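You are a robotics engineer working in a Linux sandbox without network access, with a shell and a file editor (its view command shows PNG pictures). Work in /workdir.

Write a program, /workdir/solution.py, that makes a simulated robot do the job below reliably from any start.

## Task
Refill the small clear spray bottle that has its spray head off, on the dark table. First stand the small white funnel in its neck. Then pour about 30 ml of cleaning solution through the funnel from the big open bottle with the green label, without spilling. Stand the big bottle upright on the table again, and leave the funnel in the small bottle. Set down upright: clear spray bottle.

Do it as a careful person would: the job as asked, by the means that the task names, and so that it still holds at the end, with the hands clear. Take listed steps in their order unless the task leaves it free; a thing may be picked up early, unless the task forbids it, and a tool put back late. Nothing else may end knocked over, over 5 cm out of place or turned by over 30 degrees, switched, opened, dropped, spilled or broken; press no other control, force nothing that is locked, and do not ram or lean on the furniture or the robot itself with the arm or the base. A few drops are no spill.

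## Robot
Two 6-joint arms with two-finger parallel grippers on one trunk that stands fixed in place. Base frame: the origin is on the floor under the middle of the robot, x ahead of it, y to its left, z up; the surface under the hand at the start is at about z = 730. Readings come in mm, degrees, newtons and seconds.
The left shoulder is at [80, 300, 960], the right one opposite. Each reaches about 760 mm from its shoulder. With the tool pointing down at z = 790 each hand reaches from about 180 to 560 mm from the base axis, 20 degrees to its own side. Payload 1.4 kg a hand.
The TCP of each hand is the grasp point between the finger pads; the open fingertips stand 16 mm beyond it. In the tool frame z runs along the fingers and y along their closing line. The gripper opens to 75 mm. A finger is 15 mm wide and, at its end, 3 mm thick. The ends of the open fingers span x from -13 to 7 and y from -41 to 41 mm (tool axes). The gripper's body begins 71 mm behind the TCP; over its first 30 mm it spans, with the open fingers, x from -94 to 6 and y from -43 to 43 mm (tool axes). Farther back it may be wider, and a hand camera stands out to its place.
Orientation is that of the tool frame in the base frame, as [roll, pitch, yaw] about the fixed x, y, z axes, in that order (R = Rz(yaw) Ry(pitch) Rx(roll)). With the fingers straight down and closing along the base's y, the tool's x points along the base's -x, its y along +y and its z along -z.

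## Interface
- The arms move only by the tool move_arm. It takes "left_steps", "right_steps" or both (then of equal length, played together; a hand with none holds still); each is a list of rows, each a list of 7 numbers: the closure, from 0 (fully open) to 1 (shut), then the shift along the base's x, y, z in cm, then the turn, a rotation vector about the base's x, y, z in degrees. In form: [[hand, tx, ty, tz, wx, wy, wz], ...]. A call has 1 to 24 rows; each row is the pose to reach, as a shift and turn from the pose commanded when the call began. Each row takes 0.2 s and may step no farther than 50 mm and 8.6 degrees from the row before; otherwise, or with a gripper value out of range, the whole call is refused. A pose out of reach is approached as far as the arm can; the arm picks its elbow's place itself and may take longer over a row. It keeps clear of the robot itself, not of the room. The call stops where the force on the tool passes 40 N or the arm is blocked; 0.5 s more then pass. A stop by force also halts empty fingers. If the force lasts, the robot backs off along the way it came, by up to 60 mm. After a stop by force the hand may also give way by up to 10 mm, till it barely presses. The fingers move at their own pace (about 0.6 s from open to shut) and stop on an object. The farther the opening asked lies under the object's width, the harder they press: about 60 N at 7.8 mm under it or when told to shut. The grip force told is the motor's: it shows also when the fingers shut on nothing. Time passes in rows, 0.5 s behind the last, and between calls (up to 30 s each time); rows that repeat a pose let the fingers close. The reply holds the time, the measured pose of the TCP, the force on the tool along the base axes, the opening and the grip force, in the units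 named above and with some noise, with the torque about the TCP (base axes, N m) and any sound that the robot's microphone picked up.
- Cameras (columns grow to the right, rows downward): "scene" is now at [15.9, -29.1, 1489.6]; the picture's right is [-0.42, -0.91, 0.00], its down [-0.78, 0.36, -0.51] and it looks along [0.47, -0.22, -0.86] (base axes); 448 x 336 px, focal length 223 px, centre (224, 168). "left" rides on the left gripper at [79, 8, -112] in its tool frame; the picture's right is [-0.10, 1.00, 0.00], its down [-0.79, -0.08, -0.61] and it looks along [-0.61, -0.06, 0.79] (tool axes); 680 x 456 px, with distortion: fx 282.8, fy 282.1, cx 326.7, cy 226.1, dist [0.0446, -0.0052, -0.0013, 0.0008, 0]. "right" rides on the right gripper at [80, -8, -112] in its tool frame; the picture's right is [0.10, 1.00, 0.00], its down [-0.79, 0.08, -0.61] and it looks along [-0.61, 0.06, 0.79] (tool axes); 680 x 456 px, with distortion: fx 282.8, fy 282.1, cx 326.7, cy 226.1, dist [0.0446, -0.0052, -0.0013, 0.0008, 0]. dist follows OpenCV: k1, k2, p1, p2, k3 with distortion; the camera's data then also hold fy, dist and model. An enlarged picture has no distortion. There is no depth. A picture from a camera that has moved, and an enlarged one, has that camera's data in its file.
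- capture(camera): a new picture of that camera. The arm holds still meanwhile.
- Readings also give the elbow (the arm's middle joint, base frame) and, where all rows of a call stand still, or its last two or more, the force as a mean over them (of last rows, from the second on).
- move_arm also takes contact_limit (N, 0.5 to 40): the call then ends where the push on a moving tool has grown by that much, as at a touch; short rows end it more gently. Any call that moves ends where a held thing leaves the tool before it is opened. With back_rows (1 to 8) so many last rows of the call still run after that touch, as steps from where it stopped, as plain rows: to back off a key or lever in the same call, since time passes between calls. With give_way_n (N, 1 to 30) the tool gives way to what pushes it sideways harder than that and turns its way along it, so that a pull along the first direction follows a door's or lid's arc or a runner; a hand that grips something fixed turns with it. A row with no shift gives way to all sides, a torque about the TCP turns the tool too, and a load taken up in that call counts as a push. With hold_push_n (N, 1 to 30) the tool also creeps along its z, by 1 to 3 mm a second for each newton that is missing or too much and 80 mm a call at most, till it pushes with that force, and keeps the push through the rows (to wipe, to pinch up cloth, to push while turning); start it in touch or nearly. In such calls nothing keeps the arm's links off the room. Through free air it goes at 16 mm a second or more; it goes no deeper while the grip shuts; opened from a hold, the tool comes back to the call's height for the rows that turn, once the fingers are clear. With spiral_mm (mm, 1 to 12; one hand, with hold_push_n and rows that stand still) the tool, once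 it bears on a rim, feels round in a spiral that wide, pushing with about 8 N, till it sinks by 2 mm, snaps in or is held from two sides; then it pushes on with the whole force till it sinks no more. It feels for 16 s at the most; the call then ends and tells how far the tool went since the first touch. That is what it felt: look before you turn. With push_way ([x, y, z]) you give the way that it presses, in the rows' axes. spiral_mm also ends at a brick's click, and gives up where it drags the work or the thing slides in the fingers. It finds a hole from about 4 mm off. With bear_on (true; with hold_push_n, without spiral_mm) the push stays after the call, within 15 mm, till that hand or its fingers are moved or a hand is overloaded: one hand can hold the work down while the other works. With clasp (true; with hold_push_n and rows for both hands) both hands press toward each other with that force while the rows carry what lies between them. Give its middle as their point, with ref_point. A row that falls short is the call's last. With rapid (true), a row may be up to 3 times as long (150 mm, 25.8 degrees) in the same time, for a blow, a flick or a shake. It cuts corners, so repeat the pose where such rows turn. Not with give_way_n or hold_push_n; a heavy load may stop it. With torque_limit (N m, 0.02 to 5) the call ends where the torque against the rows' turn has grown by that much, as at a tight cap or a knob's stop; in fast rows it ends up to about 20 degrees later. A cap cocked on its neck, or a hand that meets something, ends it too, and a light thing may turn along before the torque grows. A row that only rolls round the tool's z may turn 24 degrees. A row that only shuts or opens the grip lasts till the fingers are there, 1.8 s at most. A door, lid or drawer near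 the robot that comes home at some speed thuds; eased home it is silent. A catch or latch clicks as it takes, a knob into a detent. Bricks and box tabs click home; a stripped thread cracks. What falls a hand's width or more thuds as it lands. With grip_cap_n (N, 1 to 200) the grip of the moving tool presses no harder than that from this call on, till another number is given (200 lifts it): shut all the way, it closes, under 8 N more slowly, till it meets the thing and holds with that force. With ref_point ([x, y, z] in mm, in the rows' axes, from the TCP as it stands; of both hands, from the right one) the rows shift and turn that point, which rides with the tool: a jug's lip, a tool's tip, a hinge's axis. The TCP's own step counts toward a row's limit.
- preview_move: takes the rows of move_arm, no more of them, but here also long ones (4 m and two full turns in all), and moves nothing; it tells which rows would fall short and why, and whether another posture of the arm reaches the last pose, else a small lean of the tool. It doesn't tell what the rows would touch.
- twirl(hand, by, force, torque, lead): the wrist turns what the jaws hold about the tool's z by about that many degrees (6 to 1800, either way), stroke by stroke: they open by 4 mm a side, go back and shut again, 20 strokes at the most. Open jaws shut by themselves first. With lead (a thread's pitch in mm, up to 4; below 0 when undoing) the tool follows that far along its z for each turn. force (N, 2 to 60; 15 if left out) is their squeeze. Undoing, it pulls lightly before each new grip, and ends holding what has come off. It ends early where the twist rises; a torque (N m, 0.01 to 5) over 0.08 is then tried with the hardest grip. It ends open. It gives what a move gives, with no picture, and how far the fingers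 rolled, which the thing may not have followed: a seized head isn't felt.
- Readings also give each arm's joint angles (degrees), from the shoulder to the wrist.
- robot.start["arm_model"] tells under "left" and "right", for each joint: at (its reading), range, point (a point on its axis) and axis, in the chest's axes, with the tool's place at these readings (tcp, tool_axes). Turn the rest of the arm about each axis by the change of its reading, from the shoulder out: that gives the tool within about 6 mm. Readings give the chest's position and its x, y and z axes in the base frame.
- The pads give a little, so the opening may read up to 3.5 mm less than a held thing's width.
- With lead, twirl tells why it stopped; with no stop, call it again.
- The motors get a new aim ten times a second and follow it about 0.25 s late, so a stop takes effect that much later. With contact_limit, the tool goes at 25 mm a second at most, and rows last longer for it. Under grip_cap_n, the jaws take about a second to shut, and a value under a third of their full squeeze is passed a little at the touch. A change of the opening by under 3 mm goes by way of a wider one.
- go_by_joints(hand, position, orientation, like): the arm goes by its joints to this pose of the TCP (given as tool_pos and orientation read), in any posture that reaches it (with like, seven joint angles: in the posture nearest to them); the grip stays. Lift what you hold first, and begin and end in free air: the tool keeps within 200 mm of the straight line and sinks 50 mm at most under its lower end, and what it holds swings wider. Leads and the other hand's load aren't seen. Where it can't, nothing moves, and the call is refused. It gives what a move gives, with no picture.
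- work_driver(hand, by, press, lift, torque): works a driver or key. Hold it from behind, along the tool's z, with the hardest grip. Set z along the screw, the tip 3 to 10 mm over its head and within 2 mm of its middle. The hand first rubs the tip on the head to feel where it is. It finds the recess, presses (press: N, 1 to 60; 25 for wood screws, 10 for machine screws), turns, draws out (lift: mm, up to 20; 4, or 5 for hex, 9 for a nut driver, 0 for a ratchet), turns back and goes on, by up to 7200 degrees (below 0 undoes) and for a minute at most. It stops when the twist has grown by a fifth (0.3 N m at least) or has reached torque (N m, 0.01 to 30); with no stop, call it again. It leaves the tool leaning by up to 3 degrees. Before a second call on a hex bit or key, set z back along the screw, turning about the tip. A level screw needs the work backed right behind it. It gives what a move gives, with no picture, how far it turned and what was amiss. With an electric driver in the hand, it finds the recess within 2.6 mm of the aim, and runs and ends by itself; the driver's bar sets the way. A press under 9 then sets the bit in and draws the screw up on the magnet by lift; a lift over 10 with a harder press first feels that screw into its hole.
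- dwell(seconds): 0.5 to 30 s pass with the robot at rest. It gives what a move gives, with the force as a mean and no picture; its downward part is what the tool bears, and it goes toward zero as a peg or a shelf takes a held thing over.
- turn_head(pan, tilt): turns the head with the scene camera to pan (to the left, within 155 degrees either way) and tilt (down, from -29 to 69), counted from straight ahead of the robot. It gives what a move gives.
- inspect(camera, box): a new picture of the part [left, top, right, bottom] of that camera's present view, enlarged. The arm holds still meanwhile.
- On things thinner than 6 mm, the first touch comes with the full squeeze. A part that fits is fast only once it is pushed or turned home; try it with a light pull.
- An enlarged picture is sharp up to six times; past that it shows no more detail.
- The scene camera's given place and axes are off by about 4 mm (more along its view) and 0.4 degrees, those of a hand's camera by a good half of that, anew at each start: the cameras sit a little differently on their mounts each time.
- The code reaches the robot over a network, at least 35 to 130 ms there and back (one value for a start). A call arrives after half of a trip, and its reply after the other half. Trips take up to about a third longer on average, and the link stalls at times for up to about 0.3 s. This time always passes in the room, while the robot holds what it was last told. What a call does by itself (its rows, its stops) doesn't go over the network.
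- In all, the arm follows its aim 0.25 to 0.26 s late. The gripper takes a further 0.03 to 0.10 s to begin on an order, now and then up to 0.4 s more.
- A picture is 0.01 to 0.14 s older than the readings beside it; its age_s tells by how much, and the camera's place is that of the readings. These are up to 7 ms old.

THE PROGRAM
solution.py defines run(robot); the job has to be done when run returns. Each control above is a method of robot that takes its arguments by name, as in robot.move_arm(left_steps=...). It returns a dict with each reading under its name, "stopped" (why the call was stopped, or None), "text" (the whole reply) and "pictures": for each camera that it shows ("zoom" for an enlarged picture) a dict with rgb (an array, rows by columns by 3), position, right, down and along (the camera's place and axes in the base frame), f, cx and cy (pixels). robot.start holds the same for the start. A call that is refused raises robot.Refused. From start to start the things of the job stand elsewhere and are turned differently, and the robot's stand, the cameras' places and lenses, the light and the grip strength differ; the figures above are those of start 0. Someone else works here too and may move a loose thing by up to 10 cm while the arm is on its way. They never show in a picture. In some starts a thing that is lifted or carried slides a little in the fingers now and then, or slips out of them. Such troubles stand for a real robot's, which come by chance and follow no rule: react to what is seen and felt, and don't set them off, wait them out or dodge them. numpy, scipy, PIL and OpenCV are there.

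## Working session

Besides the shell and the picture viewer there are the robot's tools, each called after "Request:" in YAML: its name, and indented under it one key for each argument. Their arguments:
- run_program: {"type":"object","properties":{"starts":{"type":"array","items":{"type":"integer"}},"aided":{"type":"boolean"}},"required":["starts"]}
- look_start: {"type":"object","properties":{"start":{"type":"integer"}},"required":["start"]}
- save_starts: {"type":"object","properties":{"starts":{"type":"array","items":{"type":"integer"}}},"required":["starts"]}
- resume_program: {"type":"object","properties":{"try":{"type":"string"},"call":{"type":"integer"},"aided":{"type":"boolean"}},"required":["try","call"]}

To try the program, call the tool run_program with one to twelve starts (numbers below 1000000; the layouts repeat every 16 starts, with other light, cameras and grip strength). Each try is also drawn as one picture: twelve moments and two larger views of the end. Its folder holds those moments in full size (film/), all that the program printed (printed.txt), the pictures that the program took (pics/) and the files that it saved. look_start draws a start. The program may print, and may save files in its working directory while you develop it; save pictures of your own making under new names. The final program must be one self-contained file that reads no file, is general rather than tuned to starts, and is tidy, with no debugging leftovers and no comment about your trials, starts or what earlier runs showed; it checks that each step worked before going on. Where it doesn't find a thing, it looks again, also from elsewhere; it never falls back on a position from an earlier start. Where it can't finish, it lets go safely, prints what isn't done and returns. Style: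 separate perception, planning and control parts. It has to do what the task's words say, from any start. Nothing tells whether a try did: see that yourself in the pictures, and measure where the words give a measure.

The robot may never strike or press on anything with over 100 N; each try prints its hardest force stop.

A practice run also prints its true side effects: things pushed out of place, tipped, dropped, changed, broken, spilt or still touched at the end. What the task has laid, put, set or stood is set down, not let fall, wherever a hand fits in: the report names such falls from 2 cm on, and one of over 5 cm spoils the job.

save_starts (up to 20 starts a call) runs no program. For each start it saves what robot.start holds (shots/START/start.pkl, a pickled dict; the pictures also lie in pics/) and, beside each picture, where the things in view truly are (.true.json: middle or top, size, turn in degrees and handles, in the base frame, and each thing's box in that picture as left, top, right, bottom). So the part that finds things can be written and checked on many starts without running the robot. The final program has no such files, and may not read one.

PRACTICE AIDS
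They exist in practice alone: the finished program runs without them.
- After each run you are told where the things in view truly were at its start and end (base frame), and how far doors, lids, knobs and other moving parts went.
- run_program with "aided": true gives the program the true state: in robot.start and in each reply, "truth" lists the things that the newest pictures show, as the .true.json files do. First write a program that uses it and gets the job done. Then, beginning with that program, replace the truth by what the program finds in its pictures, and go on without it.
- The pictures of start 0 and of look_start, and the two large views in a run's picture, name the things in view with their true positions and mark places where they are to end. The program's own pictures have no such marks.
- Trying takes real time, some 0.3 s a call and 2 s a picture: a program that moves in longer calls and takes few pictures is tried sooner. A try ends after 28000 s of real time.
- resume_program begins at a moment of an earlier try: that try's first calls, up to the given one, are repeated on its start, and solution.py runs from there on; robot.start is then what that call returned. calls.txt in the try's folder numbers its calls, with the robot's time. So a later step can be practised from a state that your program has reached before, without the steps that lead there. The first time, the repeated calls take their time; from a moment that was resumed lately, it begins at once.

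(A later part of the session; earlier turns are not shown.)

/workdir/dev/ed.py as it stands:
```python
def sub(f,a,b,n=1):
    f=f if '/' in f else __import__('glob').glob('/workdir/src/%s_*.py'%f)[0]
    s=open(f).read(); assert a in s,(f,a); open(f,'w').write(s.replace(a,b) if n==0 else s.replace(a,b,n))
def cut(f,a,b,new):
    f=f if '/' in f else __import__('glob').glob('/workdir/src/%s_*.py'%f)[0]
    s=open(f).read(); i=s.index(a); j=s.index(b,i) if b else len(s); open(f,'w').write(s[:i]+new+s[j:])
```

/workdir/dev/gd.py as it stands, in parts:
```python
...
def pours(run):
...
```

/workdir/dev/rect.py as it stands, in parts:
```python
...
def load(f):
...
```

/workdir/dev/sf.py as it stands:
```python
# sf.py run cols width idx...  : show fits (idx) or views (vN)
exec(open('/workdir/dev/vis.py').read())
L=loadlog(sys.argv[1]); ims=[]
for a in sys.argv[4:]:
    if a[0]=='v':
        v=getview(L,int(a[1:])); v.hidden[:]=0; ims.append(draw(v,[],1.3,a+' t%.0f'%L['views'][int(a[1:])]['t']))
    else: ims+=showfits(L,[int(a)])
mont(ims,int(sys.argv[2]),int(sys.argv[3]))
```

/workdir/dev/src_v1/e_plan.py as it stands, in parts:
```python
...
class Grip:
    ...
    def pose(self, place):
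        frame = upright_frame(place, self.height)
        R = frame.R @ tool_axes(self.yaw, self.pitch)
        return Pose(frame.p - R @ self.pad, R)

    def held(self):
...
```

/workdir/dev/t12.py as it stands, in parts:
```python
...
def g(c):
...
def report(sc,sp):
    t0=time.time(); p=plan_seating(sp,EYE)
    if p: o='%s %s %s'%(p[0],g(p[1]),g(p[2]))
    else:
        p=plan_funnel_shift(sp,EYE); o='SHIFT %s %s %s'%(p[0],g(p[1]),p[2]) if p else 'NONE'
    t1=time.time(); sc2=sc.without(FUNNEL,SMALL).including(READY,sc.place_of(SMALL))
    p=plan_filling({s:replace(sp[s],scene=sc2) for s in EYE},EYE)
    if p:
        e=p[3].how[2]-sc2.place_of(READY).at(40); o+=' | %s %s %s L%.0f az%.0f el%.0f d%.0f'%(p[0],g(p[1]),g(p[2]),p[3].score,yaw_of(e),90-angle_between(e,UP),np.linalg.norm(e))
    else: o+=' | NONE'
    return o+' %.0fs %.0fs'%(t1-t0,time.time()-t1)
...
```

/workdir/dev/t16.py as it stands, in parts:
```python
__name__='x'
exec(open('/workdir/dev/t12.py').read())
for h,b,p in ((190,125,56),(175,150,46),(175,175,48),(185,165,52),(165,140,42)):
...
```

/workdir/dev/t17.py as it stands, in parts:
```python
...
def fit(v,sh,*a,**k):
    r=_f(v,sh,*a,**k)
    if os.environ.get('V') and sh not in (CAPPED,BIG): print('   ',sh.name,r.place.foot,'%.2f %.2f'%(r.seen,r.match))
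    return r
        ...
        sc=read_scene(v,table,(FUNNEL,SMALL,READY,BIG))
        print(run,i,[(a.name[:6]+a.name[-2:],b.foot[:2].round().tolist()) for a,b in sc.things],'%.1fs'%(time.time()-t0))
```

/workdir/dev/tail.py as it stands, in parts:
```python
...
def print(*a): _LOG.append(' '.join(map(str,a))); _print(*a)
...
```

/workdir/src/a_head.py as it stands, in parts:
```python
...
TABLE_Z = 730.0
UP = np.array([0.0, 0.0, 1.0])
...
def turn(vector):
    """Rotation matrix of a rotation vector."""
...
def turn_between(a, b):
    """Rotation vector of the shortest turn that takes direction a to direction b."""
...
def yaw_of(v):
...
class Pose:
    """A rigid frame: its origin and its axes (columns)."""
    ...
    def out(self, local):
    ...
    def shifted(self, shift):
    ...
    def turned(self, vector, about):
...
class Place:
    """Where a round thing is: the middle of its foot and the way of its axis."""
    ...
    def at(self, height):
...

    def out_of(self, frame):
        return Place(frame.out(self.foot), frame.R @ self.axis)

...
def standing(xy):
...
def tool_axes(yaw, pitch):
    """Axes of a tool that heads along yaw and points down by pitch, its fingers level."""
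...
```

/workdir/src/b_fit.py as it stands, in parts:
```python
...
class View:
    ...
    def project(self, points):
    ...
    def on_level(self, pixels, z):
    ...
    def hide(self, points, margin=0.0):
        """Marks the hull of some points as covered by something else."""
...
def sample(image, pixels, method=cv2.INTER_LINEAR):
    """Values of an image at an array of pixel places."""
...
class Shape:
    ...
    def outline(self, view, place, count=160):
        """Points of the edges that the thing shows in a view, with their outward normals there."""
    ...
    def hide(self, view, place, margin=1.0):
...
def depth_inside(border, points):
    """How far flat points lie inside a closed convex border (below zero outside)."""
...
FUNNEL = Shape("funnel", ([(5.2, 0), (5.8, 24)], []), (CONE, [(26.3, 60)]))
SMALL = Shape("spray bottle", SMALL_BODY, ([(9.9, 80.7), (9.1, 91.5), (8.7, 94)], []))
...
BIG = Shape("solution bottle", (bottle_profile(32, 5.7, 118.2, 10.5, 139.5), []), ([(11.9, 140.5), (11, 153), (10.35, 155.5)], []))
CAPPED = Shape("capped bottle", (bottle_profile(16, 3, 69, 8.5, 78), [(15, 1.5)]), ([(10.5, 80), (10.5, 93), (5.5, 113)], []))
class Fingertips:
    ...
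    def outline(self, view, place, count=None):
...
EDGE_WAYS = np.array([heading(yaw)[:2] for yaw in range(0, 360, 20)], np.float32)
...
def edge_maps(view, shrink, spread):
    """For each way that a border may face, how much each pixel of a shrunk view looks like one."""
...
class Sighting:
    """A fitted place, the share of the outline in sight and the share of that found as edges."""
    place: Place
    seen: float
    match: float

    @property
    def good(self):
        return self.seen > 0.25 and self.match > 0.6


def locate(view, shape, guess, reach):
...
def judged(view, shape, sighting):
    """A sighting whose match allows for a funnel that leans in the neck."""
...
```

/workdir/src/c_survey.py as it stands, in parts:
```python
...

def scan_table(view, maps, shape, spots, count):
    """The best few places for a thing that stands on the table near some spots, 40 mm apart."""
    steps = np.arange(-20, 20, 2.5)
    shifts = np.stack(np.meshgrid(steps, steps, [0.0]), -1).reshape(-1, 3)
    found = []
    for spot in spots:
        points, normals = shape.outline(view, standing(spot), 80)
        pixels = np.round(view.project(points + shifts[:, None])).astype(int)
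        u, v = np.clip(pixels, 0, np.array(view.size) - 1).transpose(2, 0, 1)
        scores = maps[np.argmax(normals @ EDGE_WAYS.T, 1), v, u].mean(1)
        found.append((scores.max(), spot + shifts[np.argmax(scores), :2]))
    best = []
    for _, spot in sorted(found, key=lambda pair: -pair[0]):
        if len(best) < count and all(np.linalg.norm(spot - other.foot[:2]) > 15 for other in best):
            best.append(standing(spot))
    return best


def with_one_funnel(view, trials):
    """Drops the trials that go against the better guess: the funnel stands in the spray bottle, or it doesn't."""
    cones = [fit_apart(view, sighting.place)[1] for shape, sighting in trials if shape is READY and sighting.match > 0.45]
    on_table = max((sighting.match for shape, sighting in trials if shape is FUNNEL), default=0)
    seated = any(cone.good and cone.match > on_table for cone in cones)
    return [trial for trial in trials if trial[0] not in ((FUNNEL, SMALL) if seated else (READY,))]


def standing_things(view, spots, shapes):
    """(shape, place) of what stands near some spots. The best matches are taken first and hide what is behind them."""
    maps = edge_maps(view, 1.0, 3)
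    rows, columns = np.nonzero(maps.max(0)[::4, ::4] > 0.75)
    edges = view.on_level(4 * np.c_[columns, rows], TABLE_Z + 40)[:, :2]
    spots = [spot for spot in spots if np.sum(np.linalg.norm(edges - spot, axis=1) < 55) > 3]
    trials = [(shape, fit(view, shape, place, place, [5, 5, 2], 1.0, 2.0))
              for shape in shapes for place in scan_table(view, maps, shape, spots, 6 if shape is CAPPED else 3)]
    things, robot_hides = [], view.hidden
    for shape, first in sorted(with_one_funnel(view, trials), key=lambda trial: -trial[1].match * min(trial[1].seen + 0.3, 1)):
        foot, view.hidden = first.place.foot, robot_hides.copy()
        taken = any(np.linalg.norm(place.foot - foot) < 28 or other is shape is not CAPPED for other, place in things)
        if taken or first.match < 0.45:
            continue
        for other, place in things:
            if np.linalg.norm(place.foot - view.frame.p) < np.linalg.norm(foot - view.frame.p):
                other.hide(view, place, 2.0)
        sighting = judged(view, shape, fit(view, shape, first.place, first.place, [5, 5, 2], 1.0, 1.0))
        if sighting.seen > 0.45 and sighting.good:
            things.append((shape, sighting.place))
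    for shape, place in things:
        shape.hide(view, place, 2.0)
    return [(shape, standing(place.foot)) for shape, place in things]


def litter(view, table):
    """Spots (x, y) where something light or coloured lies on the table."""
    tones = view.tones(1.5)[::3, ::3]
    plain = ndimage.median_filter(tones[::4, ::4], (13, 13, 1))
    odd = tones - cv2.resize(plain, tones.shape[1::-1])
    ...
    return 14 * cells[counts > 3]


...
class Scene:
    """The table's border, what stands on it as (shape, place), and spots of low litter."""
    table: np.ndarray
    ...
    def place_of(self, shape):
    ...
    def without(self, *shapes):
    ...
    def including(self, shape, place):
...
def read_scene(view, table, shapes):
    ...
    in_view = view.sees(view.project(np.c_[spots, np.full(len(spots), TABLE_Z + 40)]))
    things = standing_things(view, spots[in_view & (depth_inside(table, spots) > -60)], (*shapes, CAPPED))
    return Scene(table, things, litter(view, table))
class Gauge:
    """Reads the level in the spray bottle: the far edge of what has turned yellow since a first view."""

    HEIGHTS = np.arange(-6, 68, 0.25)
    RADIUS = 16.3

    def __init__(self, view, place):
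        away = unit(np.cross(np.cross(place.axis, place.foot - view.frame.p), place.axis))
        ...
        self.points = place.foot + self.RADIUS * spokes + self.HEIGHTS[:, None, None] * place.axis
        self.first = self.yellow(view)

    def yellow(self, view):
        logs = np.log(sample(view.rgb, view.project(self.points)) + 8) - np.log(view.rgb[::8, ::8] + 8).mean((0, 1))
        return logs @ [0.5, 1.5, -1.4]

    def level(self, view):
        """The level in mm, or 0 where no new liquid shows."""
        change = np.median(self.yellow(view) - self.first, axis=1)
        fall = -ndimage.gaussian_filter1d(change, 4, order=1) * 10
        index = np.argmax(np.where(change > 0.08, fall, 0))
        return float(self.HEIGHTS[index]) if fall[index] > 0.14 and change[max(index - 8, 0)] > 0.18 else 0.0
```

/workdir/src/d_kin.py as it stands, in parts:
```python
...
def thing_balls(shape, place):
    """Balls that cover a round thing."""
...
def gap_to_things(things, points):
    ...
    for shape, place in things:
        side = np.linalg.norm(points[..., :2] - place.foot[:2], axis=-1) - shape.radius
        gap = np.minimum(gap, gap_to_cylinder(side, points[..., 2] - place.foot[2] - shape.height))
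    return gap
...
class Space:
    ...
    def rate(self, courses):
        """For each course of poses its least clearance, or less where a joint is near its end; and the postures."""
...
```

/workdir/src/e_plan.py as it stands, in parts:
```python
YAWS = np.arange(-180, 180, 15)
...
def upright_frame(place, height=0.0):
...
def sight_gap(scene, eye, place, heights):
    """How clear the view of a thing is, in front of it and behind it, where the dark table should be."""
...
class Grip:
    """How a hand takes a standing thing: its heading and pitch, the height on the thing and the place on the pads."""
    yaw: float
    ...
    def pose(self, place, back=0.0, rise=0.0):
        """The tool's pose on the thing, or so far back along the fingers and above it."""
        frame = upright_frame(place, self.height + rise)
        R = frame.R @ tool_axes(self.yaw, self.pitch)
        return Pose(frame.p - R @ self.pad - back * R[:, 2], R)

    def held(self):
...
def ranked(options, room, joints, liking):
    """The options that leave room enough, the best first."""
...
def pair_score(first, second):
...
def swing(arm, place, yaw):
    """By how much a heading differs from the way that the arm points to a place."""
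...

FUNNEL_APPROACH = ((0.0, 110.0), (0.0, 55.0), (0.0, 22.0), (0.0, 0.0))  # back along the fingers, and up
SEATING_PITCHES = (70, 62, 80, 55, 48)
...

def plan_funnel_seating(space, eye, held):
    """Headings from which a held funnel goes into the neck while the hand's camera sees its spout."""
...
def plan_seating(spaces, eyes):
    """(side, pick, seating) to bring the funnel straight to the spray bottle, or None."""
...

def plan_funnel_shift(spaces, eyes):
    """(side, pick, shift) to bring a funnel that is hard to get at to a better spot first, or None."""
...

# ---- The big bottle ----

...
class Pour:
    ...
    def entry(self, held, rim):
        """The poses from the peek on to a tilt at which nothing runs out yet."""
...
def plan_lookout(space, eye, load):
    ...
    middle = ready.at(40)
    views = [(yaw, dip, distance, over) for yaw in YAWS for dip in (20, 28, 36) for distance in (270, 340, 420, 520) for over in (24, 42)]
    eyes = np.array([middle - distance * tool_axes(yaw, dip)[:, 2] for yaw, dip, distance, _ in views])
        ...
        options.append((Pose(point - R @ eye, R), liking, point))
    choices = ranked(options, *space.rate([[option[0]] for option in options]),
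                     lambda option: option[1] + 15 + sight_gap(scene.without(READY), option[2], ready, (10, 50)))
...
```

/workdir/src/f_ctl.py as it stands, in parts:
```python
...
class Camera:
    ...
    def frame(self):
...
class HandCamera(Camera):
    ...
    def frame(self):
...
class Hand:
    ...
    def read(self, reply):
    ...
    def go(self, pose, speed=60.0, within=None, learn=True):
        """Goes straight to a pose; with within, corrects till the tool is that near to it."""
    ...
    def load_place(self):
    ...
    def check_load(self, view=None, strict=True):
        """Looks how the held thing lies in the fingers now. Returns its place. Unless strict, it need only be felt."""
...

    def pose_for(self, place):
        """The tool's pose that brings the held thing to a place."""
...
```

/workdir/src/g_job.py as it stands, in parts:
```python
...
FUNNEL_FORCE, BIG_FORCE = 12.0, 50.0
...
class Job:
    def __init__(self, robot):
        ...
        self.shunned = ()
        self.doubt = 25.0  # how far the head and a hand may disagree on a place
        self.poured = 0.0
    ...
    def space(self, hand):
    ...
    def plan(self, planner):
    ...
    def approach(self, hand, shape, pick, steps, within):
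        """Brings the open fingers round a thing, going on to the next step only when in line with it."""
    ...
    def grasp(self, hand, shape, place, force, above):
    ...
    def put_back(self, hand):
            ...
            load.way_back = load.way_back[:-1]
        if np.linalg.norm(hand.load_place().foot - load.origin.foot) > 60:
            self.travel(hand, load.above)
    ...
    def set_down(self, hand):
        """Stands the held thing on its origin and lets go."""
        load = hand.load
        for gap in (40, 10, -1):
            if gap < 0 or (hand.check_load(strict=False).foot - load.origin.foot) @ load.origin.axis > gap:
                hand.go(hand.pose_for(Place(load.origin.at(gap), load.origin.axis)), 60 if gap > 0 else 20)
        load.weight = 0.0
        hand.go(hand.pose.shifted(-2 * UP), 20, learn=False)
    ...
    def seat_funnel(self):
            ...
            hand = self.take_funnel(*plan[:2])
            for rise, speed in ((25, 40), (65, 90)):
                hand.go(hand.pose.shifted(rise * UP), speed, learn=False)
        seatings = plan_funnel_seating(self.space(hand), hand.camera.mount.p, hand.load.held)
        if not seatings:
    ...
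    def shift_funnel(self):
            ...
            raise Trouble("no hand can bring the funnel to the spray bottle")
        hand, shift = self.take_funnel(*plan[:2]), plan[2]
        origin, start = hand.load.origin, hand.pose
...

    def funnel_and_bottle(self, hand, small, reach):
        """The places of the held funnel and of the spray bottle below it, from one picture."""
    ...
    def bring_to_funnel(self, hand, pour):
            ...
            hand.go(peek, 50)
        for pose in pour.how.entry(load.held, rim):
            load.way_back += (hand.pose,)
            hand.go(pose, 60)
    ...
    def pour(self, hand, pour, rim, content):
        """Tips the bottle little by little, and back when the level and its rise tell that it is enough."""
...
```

View /workdir/dev/m.png

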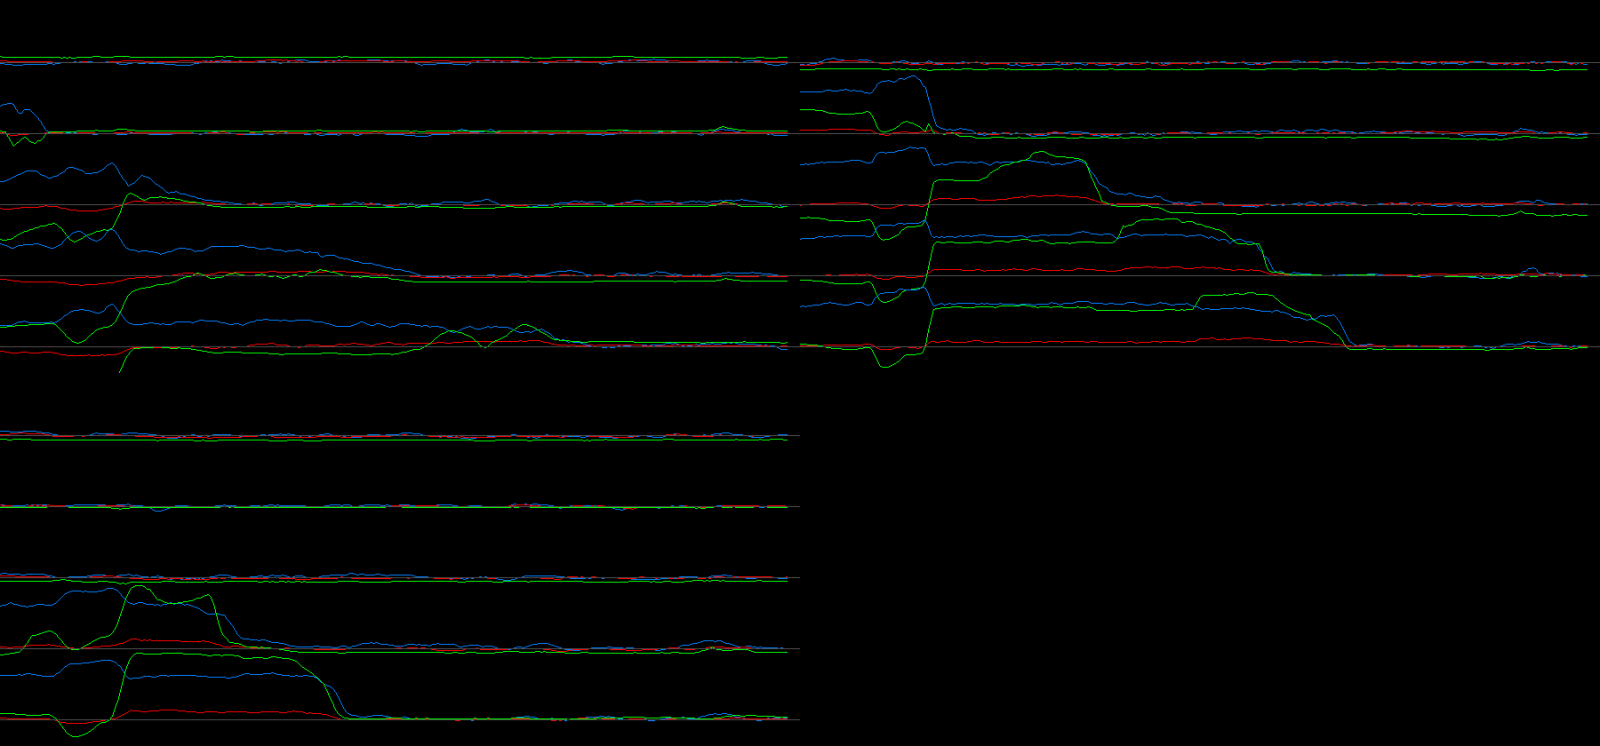

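```bash
cd /workdir; python3 - <<'E'
exec(open('/workdir/dev/ed.py').read())
cut('c','''        self.first = self.yellow(view)''',None,'''        self.first = self.yellow(view)

    def yellow(self, view):
        logs = np.log(sample(cv2.GaussianBlur(view.rgb, (0, 0), 1), view.project(self.points)) + 8)
        return logs[..., 1] - logs[..., 2]

    def level(self, view):
        """The level in mm, or 0 where no new liquid shows."""
        change = np.median(self.yellow(view) - self.first, axis=1)
        gain = np.cumsum(change - self.FAINTEST)
        if gain.max() < 8 * self.FAINTEST:
            return 0.0
        top = np.argmax(gain)
        half = max(0.5 * np.median(change[max(top - 60, 0):top + 1]), self.FAINTEST)
        return float(self.HEIGHTS[np.argmax(np.cumsum(change - half))])
''')
sub('c','''    RADIUS = 16.3
''','''    RADIUS = 16.3
    FAINTEST = 0.028  # least change of the green-to-blue tint that counts as liquid
''')
sub('c','HEIGHTS = np.arange(-6, 68, 0.25)','HEIGHTS = np.arange(-6, 72, 0.25)')
sub('e','for over in (24, 42)]','for over in (20, 32)]')
sub('e','''    choices = ranked(options, *space.rate(''','''    space = replace(space, hand=space.hand + [0, 0, 0, 10])
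    choices = ranked(options, *space.rate(''')
sub('g','''        for pose in pour.how.entry(load.held, rim):
            load.way_back''','''        rim = rim.shifted(hand.drift(pour.how.pose(load.held, rim, 80), rim.R[:, 2]))
        for pose in pour.how.entry(load.held, rim):
            load.way_back''')
sub('f','''    def pose_for(self''','''    def drift(self, pose, vertical):
        """How far things will seem to shift on the way to a pose, as the hand leans by as much as the vertical seems to."""
        way = pose.p - self.pose.p
        return turn(turn_between(vertical, UP)) @ way - way

    def pose_for(self''')
sub('g','self.doubt = 25.0','self.doubt = 38.0')
E
cat > dev/t8.py <<'E'
exec(open('/workdir/dev/gd.py').read())
for run in sys.argv[1:]:
    pl,vs,ts=pours(run); G=Gauge(vs[0],pl); print(run,[G.level(v) for v in vs[1:]])
E
python3 dev/t8.py 21:41 17 12; python3 dev/sf.py 21:41 3 480 157 159 161 165 167 169
```

```text
21:41 [0.0, 0.0, 0.0, 0.0, 0.0, 0.0, 0.0, 0.0, 0.0, -2.25, 5.25, 9.25, 18.5, 29.0, 35.5, 45.75, 57.25, 64.75, 71.0, 71.75, 71.75, 71.75, 71.75, 71.75, 71.75, 71.75, 71.75, 71.75, 71.75, 71.75, 71.75]
17 [0.0, 0.0, 0.0, 0.0, 0.0, 0.0, 0.0, 0.0, 0.0, 6.25, 9.0, 12.5, 18.5, 22.0, 25.75, 29.75, 30.75, 32.5, 34.25, 37.25, 37.75, 38.5, 41.0, 43.25, 44.75]
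12 [0.0, 0.0, 0.0, 0.0, 0.0, 0.0, 0.0, 0.0, 6.25, 5.25, 7.25, 15.75, 19.75, 24.25, 25.5, 25.5, 25.5]
```

View /workdir/dev/m.png

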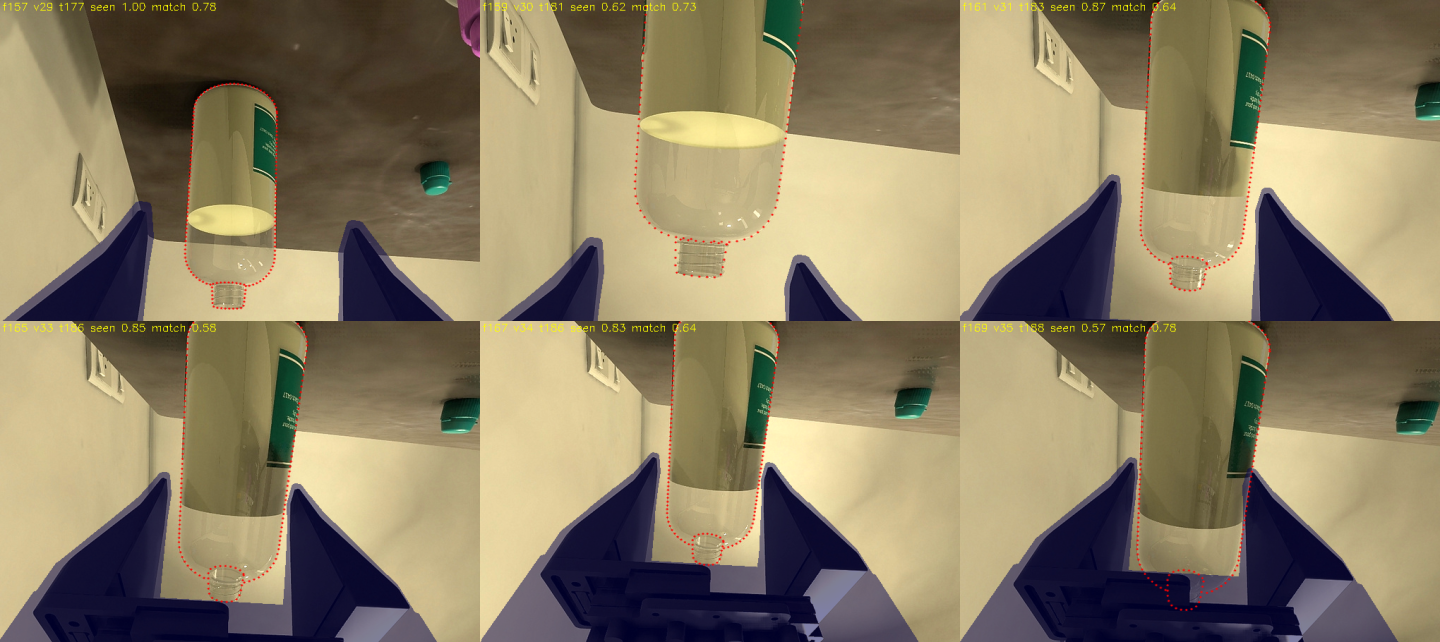

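```bash
cd /workdir; python3 - <<'E'
exec(open('/workdir/dev/ed.py').read())
sub('b','return self.seen > 0.25 and self.match > 0.6','return self.seen > 0.25 and self.match > 0.5')
sub('c','if sighting.seen > 0.45 and sighting.good:','if sighting.seen > 0.45 and sighting.match > 0.6:')
sub('c','cone.good and cone.match > on_table','cone.good and cone.match > max(on_table, 0.6)')
sub('a','''    def out_of(self, frame):''','''    @property
    def upright(self):
        return self.axis[2] > 0.9

    def out_of(self, frame):''')
cut('c','def scan_table(','def with_one_funnel','''def scan_table(view, maps, shape, places, count):
    """The best few places for a thing within 20 mm of some places on the table."""
    steps = np.arange(-20, 20, 2.5)
    shifts = np.stack(np.meshgrid(steps, steps, [0.0]), -1).reshape(-1, 3)
    found = []
    for place in places:
        points, normals = shape.outline(view, place, 80)
        pixels = np.round(view.project(points + shifts[:, None])).astype(int)
        u, v = np.clip(pixels, 0, np.array(view.size) - 1).transpose(2, 0, 1)
        scores = maps[np.argmax(normals @ EDGE_WAYS.T, 1), v, u].mean(1)
        found.append((scores.max(), Place(place.foot + shifts[np.argmax(scores)], place.axis)))
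    best = []
    for _, place in sorted(found, key=lambda pair: -pair[0]):
        if len(best) < count and all(np.linalg.norm(place.foot - other.foot) > 15 for other in best):
            best.append(place)
    return best


def lying(xy, yaw):
    """The place of a funnel that lies on its side, its middle over xy and its mouth toward yaw."""
    axis = turn([0, 0, yaw]) @ turn([0, 69.5, 0]) @ UP
    return Place(np.array([xy[0], xy[1], TABLE_Z + 15.5]) - 30 * axis, axis)


def lying_funnel(view, maps, spots):
    """The best sighting of a funnel on its side near some spots."""
    places = scan_table(view, maps, FUNNEL, [lying(spot, yaw) for spot in spots for yaw in range(0, 360, 20)], 6)
    sightings = [fit(view, FUNNEL, place, place, [5, 5, 2], 8, 3.0) for place in places]
    return max((sighting for sighting in sightings if sighting.seen > 0.45), key=lambda sighting: sighting.match, default=None)


''')
cut('c','def standing_things(','def litter(','''def things_on_table(view, spots, shapes):
    """(shape, place) of what is near some spots. The best matches are taken first and hide what is behind them."""
    maps = edge_maps(view, 1.0, 3)
    rows, columns = np.nonzero(maps.max(0)[::4, ::4] > 0.75)
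    edges = view.on_level(4 * np.c_[columns, rows], TABLE_Z + 40)[:, :2]
    spots = [spot for spot in spots if np.sum(np.linalg.norm(edges - spot, axis=1) < 55) > 3]
    trials = with_one_funnel(view, [
        (shape, fit(view, shape, place, place, [5, 5, 2], 1.0, 2.0)) for shape in shapes
        for place in scan_table(view, maps, shape, map(standing, spots), 6 if shape is CAPPED else 3)])
    if max((sighting.match for shape, sighting in trials if shape is FUNNEL), default=1) < 0.8:
        on_side = lying_funnel(view, maps, spots)
        trials += [(FUNNEL, on_side)] if on_side else []
    things, robot_hides = [], view.hidden
    for shape, first in sorted(trials, key=lambda trial: -trial[1].match * min(trial[1].seen + 0.3, 1)):
        foot, view.hidden = first.place.foot, robot_hides.copy()
        taken = any(np.linalg.norm(place.foot - foot) < 22 or other is shape is not CAPPED for other, place in things)
        if taken or first.match < 0.45:
            continue
        for other, place in things:
            if np.linalg.norm(place.foot - view.frame.p) < np.linalg.norm(foot - view.frame.p):
                other.hide(view, place, 2.0)
        sighting = judged(view, shape, fit(view, shape, first.place, first.place, [5, 5, 2], 1.0, 1.0))
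        if sighting.seen > 0.45 and sighting.match > 0.6:
            things.append((shape, sighting.place))
    for shape, place in things:
        shape.hide(view, place, 2.0)
    return [(shape, standing(place.foot) if place.upright else lying(place.at(30), yaw_of(place.axis))) for shape, place in things]


''')
sub('c','things = standing_things(','things = things_on_table(')
sub('c','''The table's border, what stands on it''','''The table's border, what is on it''')
sub('d','''        side = np.linalg.norm(points[..., :2] - place.foot[:2], axis=-1) - shape.radius
''','''        side = np.linalg.norm(points[..., :2] - place.at(shape.height / 2)[:2], axis=-1) - shape.radius * (1 if place.upright else 1.5)
''')
sub('e','''        frame = upright_frame(place, self.height + rise)
        R = frame.R @ tool_axes(self.yaw, self.pitch)
        return Pose(frame.p - R @ self.pad - back * R[:, 2], R)
''','''        frame = upright_frame(place, self.height)
        R = frame.R @ tool_axes(self.yaw, self.pitch)
        return Pose(frame.p - R @ self.pad - back * R[:, 2] + rise * UP, R)
''')
sub('e','How a hand takes a standing thing: its heading and pitch, the height','How a hand takes a thing: its heading and pitch as if the thing stood, the height')
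cut('e','FUNNEL_APPROACH = (','def plan_funnel_seating','''FUNNEL_APPROACH = ((80.0, 40.0), (30.0, 27.0), (10.0, 13.0), (0.0, 0.0))  # back along the fingers, and up
SEATING_PITCHES = (70, 62, 80, 55, 48, 40)  # with steeper ones the funnel would hide the neck from the hand's camera


def funnel_grips(funnel, pitches):
    """Grips on two opposite points of the rim."""
    if funnel.upright:
        return [Grip(yaw, pitch, 57.0 if pitch < 90 else 61.0, (-4, 0, 0)) for pitch in pitches for yaw in YAWS]
    return [Grip(yaw_of(funnel.axis) + roll, pitch, 57.0, (-4, 0, 5))
            for pitch in pitches for roll in np.array([-20, -10, 0, 10, 20]) + (0 if pitch < 90 else 180)]


def plan_funnel_pick(space, eye, pitches):
    scene, funnel = space.scene.without(FUNNEL), space.scene.place_of(FUNNEL)
    grips = funnel_grips(funnel, pitches)
    courses = [[grip.pose(funnel, *step) for step in FUNNEL_APPROACH] for grip in grips]
    return ranked(grips, *replace(space, scene=scene).rate(courses), lambda grip: (
        sight_gap(scene, grip.pose(funnel).out(eye), funnel, (10, 57))
        - 0.25 * abs(grip.pitch - 68) - 0.04 * swing(space.arm, funnel, yaw_of(-grip.pose(funnel).R[:, 0] + grip.pose(funnel).R[:, 2]))))


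''')
sub('e',"yaw_of(-grip.pose(funnel).R[:, 0] + grip.pose(funnel).R[:, 2]))))","yaw_of(grip.pose(funnel).R[:, 1]) - 90)))")
cut('e','def plan_funnel_shift(','# ---- The big bottle','''def moved(place, shift, yaw):
    """A funnel's place after a turn about the upright line through its middle, and a shift."""
    axis = turn(yaw * UP) @ place.axis
    return Place(place.at(30) + shift - 30 * axis, axis)


def plan_funnel_shift(spaces, eyes):
    """(side, pick, move) to put a funnel that is hard to get at in a better place first, or None.

    A move's way is a shift and a turn; its posture is that above the new place.
    """
    picks = [(side, pick) for side, space in spaces.items()
             for pick in plan_funnel_pick(space, eyes[side], range(20, 170, 10))[:2]]
    for side, pick in sorted(picks, key=lambda pair: -pair[1].score):
        scene, funnel = spaces[side].scene.without(FUNNEL), spaces[side].scene.place_of(FUNNEL)
        held, middle = pick.how.held(), funnel.at(30) * [1, 1, 0]
        spots = [np.array([x, y, 0.0]) for x in range(270, 500, 55) for y in range(-275, 300, 55)]
        spots = [spot for spot in spots if depth_inside(scene.table, spot[:2]) > 90 and is_free(scene, spot, 75)]
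        spots = sorted(spots, key=lambda spot: np.linalg.norm(spot - middle) + np.linalg.norm(spot[:2] - scene.place_of(SMALL).foot[:2]) / 3)
        moves = [(spot - middle, yaw) for spot in spots[:24] for yaw in ([0] if funnel.upright else YAWS[::2])]
        lying_pose = {move[1]: pick.how.pose(funnel).turned(move[1] * UP, middle) for move in moves}
        courses = [[lying_pose[yaw].shifted(shift + rise * UP) for rise in (60, 5)] for shift, yaw in moves]
        space = replace(spaces[side], scene=scene, held=thing_balls(FUNNEL, held))
        plans = []
        for move in ranked(moves, *space.rate(courses), lambda move: -0.03 * np.linalg.norm(move[0]) - 0.02 * abs(move[1]))[:60]:
            then = scene.including(FUNNEL, moved(funnel, *move.how))
            seating = plan_seating({name: replace(other, scene=then) for name, other in spaces.items()}, eyes)
            plans += [(move.score + pair_score(*seating[1:]), move)] if seating else []
            if len(plans) > 3:
                break
        if plans:
            return side, pick, max(plans, key=lambda plan: plan[0])[1]
    return None


def is_free(scene, spot, radius):
    """Whether the table is bare within a radius of a spot."""
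    point = np.array([[spot[0], spot[1], TABLE_Z]])
    return gap_to_things(scene.things, point)[0] > radius and np.all(np.linalg.norm(scene.litter - spot[:2], axis=1) > radius - 15)


''')
sub('e','lying_pose','turned',0)
cut('g','''            for rise, speed in ((25, 40), (65, 90)):''','''        seatings = ''','')
cut('g','''        hand, shift = self.take_funnel''','''    def funnel_and_bottle''','''        hand, move = self.take_funnel(*plan[:2]), plan[2]
        hand.load.origin, hand.load.above = moved(hand.load.origin, *move.how), move.posture
        self.scene = self.scene.including(FUNNEL, moved(self.scene.place_of(FUNNEL), *move.how))
        self.put_back(hand)

    def take_funnel(self, side, pick):
        hand = self.hands[side]
        funnel = self.approach(hand, FUNNEL, pick, FUNNEL_APPROACH[1:], (2.5, 1.0, 2.5))
        self.grasp(hand, FUNNEL, funnel, FUNNEL_FORCE, pick.posture)
        hand.go(hand.pose.shifted(20 * UP), 40, learn=False)
        hand.go(pick.how.pose(funnel, 50, 35), 90, learn=False)
        return hand

''')
sub('g','''        if np.linalg.norm(hand.load_place().foot - load.origin.foot) > 60:''','''        if np.linalg.norm(hand.load_place().foot - load.origin.foot) > 45:''')
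sub('g','''            if gap < 0 or (hand.check_load(strict=False).foot - load.origin.foot) @ load.origin.axis > gap:
                hand.go(hand.pose_for(Place(load.origin.at(gap), load.origin.axis)), 60 if gap > 0 else 20)
''','''            if gap < 0 or hand.check_load(strict=False).foot[2] > load.origin.foot[2] + gap:
                hand.go(hand.pose_for(Place(load.origin.foot + gap * UP, load.origin.axis)), 60 if gap > 0 else 20)
''')
sub('g','Stands the held thing on its origin and lets go.','Sets the held thing down on its origin and lets go.')
sub('/workdir/dev/t12.py',"o='SHIFT %s %s %s'%(p[0],g(p[1]),p[2])","o='SHIFT %s %s %.0f %s'%(p[0],g(p[1]),p[2].score,p[2].how)")
s=open('/workdir/dev/t17.py').read().replace("b.foot[:2].round().tolist())","b.at(30)[:2].round().tolist()+([] if b.upright else [round(yaw_of(b.axis))]))").replace("sh not in (CAPPED,BIG)","sh is FUNNEL").replace("r.place.foot,","r.place.at(30),r.place.axis,")
open('/workdir/dev/t17.py','w').write(s)
E
A=1 V=1 python3 dev/t17.py 21:43; python3 dev/t12.py 9 11 5
```

```text
    funnel [ 669.84 -220.    759.51] [-0. -0.  1.] 1.00 0.44
    funnel [609.53 -15.35 759.67] [-0.01 -0.01  1.  ] 1.00 0.31
    funnel [ 735.55 -211.05  760.06] [-0.  0.  1.] 1.00 0.46
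    funnel [654.46 -29.24 744.23] [-0.62  0.7   0.35] 1.00 0.93
    funnel [661.67 -16.07 745.56] [-0.96 -0.03  0.29] 1.00 0.40
    funnel [658.71 -25.8  745.43] [-0.83  0.44  0.35] 1.00 0.40
    funnel [658.59  -0.84 745.4 ] [-0.88 -0.35  0.31] 1.00 0.37
    funnel [ 760.57 -227.35  745.26] [-0.75  0.6   0.28] 1.00 0.52
    funnel [ 742.31 -235.94  745.13] [-0.71  0.58  0.4 ] 1.00 0.41
    funnel [655.52 -29.28 743.02] [-0.62  0.7   0.35] 1.00 0.93
21:43 7 [('spray le', [567.0, -75.0]), ('funnelel', [656.0, -29.0, 132]), ('cappedle', [627.0, -223.0]), ('cappedle', [683.0, -215.0]), ('solutile', [759.0, -224.0])] 39.6s
    funnel [ 671.93 -224.22  759.58] [ 0. -0.  1.] 1.00 0.44
    funnel [616.34 -21.49 760.2 ] [-0. -0.  1.] 1.00 0.32
    funnel [ 739.39 -212.8   760.26] [-0.01 -0.01  1.  ] 1.00 0.50
    funnel [658.73 -32.77 744.31] [-0.62  0.7   0.35] 1.00 0.94
    funnel [ 724.24 -241.35  745.14] [-0.87  0.35  0.34] 1.00 0.44
    funnel [662.32 -29.57 745.07] [-0.82  0.42  0.39] 1.00 0.41
    funnel [ 747.97 -240.34  745.41] [-0.75  0.55  0.36] 1.00 0.38
    funnel [ 723.28 -220.54  745.45] [-0.71 -0.6   0.37] 1.00 0.46
    funnel [663.88 -16.68 745.05] [-0.9   0.09  0.42] 1.00 0.44
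    funnel [659.61 -32.75 743.28] [-0.62  0.7   0.35] 1.00 0.95
21:43 9 [('funnelel', [660.0, -33.0, 131]), ('cappedle', [631.0, -227.0]), ('spray le', [571.0, -79.0]), ('solutile', [762.0, -227.0]), ('cappedle', [688.0, -219.0])] 30.7s
    funnel [ 662.83 -216.67  760.  ] [-0.01 -0.    1.  ] 1.00 0.43
    funnel [ 691.26 -202.2   760.14] [-0.01  0.01  1.  ] 1.00 0.45
    funnel [604.9  -13.79 760.17] [-0.01  0.01  1.  ] 1.00 0.37
    funnel [651.34 -27.32 743.96] [-0.62  0.7   0.35] 1.00 0.92
    funnel [655.63 -23.86 745.28] [-0.82  0.45  0.35] 1.00 0.48
    funnel [928.9  443.99 746.64] [-0.9  -0.39  0.2 ] 1.00 0.46
    funnel [655.42  -8.36 744.79] [-0.9   0.01  0.43] 1.00 0.43
    funnel [ 679.35 -222.4   745.72] [ 0.13 -0.92  0.36] 1.00 0.43
    funnel [927.38 431.34 745.73] [-0.94  0.02  0.34] 1.00 0.37
    funnel [652.49 -27.42 742.59] [-0.62  0.7   0.35] 1.00 0.92
21:43 11 [('solutile', [756.0, -222.0]), ('cappedle', [680.0, -213.0]), ('funnelel', [652.0, -27.0, 132]), ('spray le', [564.0, -73.0]), ('cappedle', [624.0, -221.0])] 31.5s
9 SHIFT right 12(y-15 p120 h61) 25 (array([67.26, 58.15,  0.  ]), 0) | right 21(y5 p25 h78) 26(y-90 k-15) L27 az150 el28 d420 9s 6s
11 right 25(y30 p55 h57) 28(y30) | right 1(y-20 p25 h100) 9(y-60 k-45) L31 az90 el20 d420 1s 4s
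5 right 25(y15 p80 h57) 18(y75) | right 19(y-45 p25 h78) 22(y15 k30) L19 az135 el28 d520 2s 5s
```

```bash
cd /workdir && ls src dev runs | head -120 && wc -l src/*.py
```

```text
dev:
a1.py
all_left.png
all_right.png
all_scene.png
build.sh
cal.py
ds.py
e1.py
e10.py
e11.py
e12.py
e2.py
e3.py
e4.py
e5.py
e6.py
e7.py
e8.py
e9.py
ed.py
gd.py
kin.py
lib0.py
m.png
m2.png
mont.py
rect.py
refit.py
rows.py
scenes.pkl
sf.py
src_v1
summ.py
t1.py
t10.py
t11.py
t12.py
t13.py
t14.py
t15.py
t16.py
t17.py
t2.py
t3.py
t4.py
t5.py
t6.py
t7.py
t8.py
t9.py
tail.py
tr.py
vis.py
x0.py

runs:
002_start0
003_start0
004_start0
005_start0
006_start0
007_start1
008_start0
009_start0
010_start0
011_start0
012_start0
013_start0
014_start16
014_start17
014_start18
014_start19
015_start18
015_start20
015_start21
015_start22
015_start23
015_start24
015_start25
015_start26
015_start27
015_start28
015_start30
015_start31
016_start8
017_start8
018_start8
019_start8
020_start41
020_start43
021_start41
021_start43

src:
a_head.py
b_fit.py
c_survey.py
d_kin.py
e_plan.py
f_ctl.py
g_job.py
  107 src/a_head.py
  323 src/b_fit.py
  149 src/c_survey.py
  220 src/d_kin.py
  309 src/e_plan.py
  265 src/f_ctl.py
  358 src/g_job.py
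 1731 total
```

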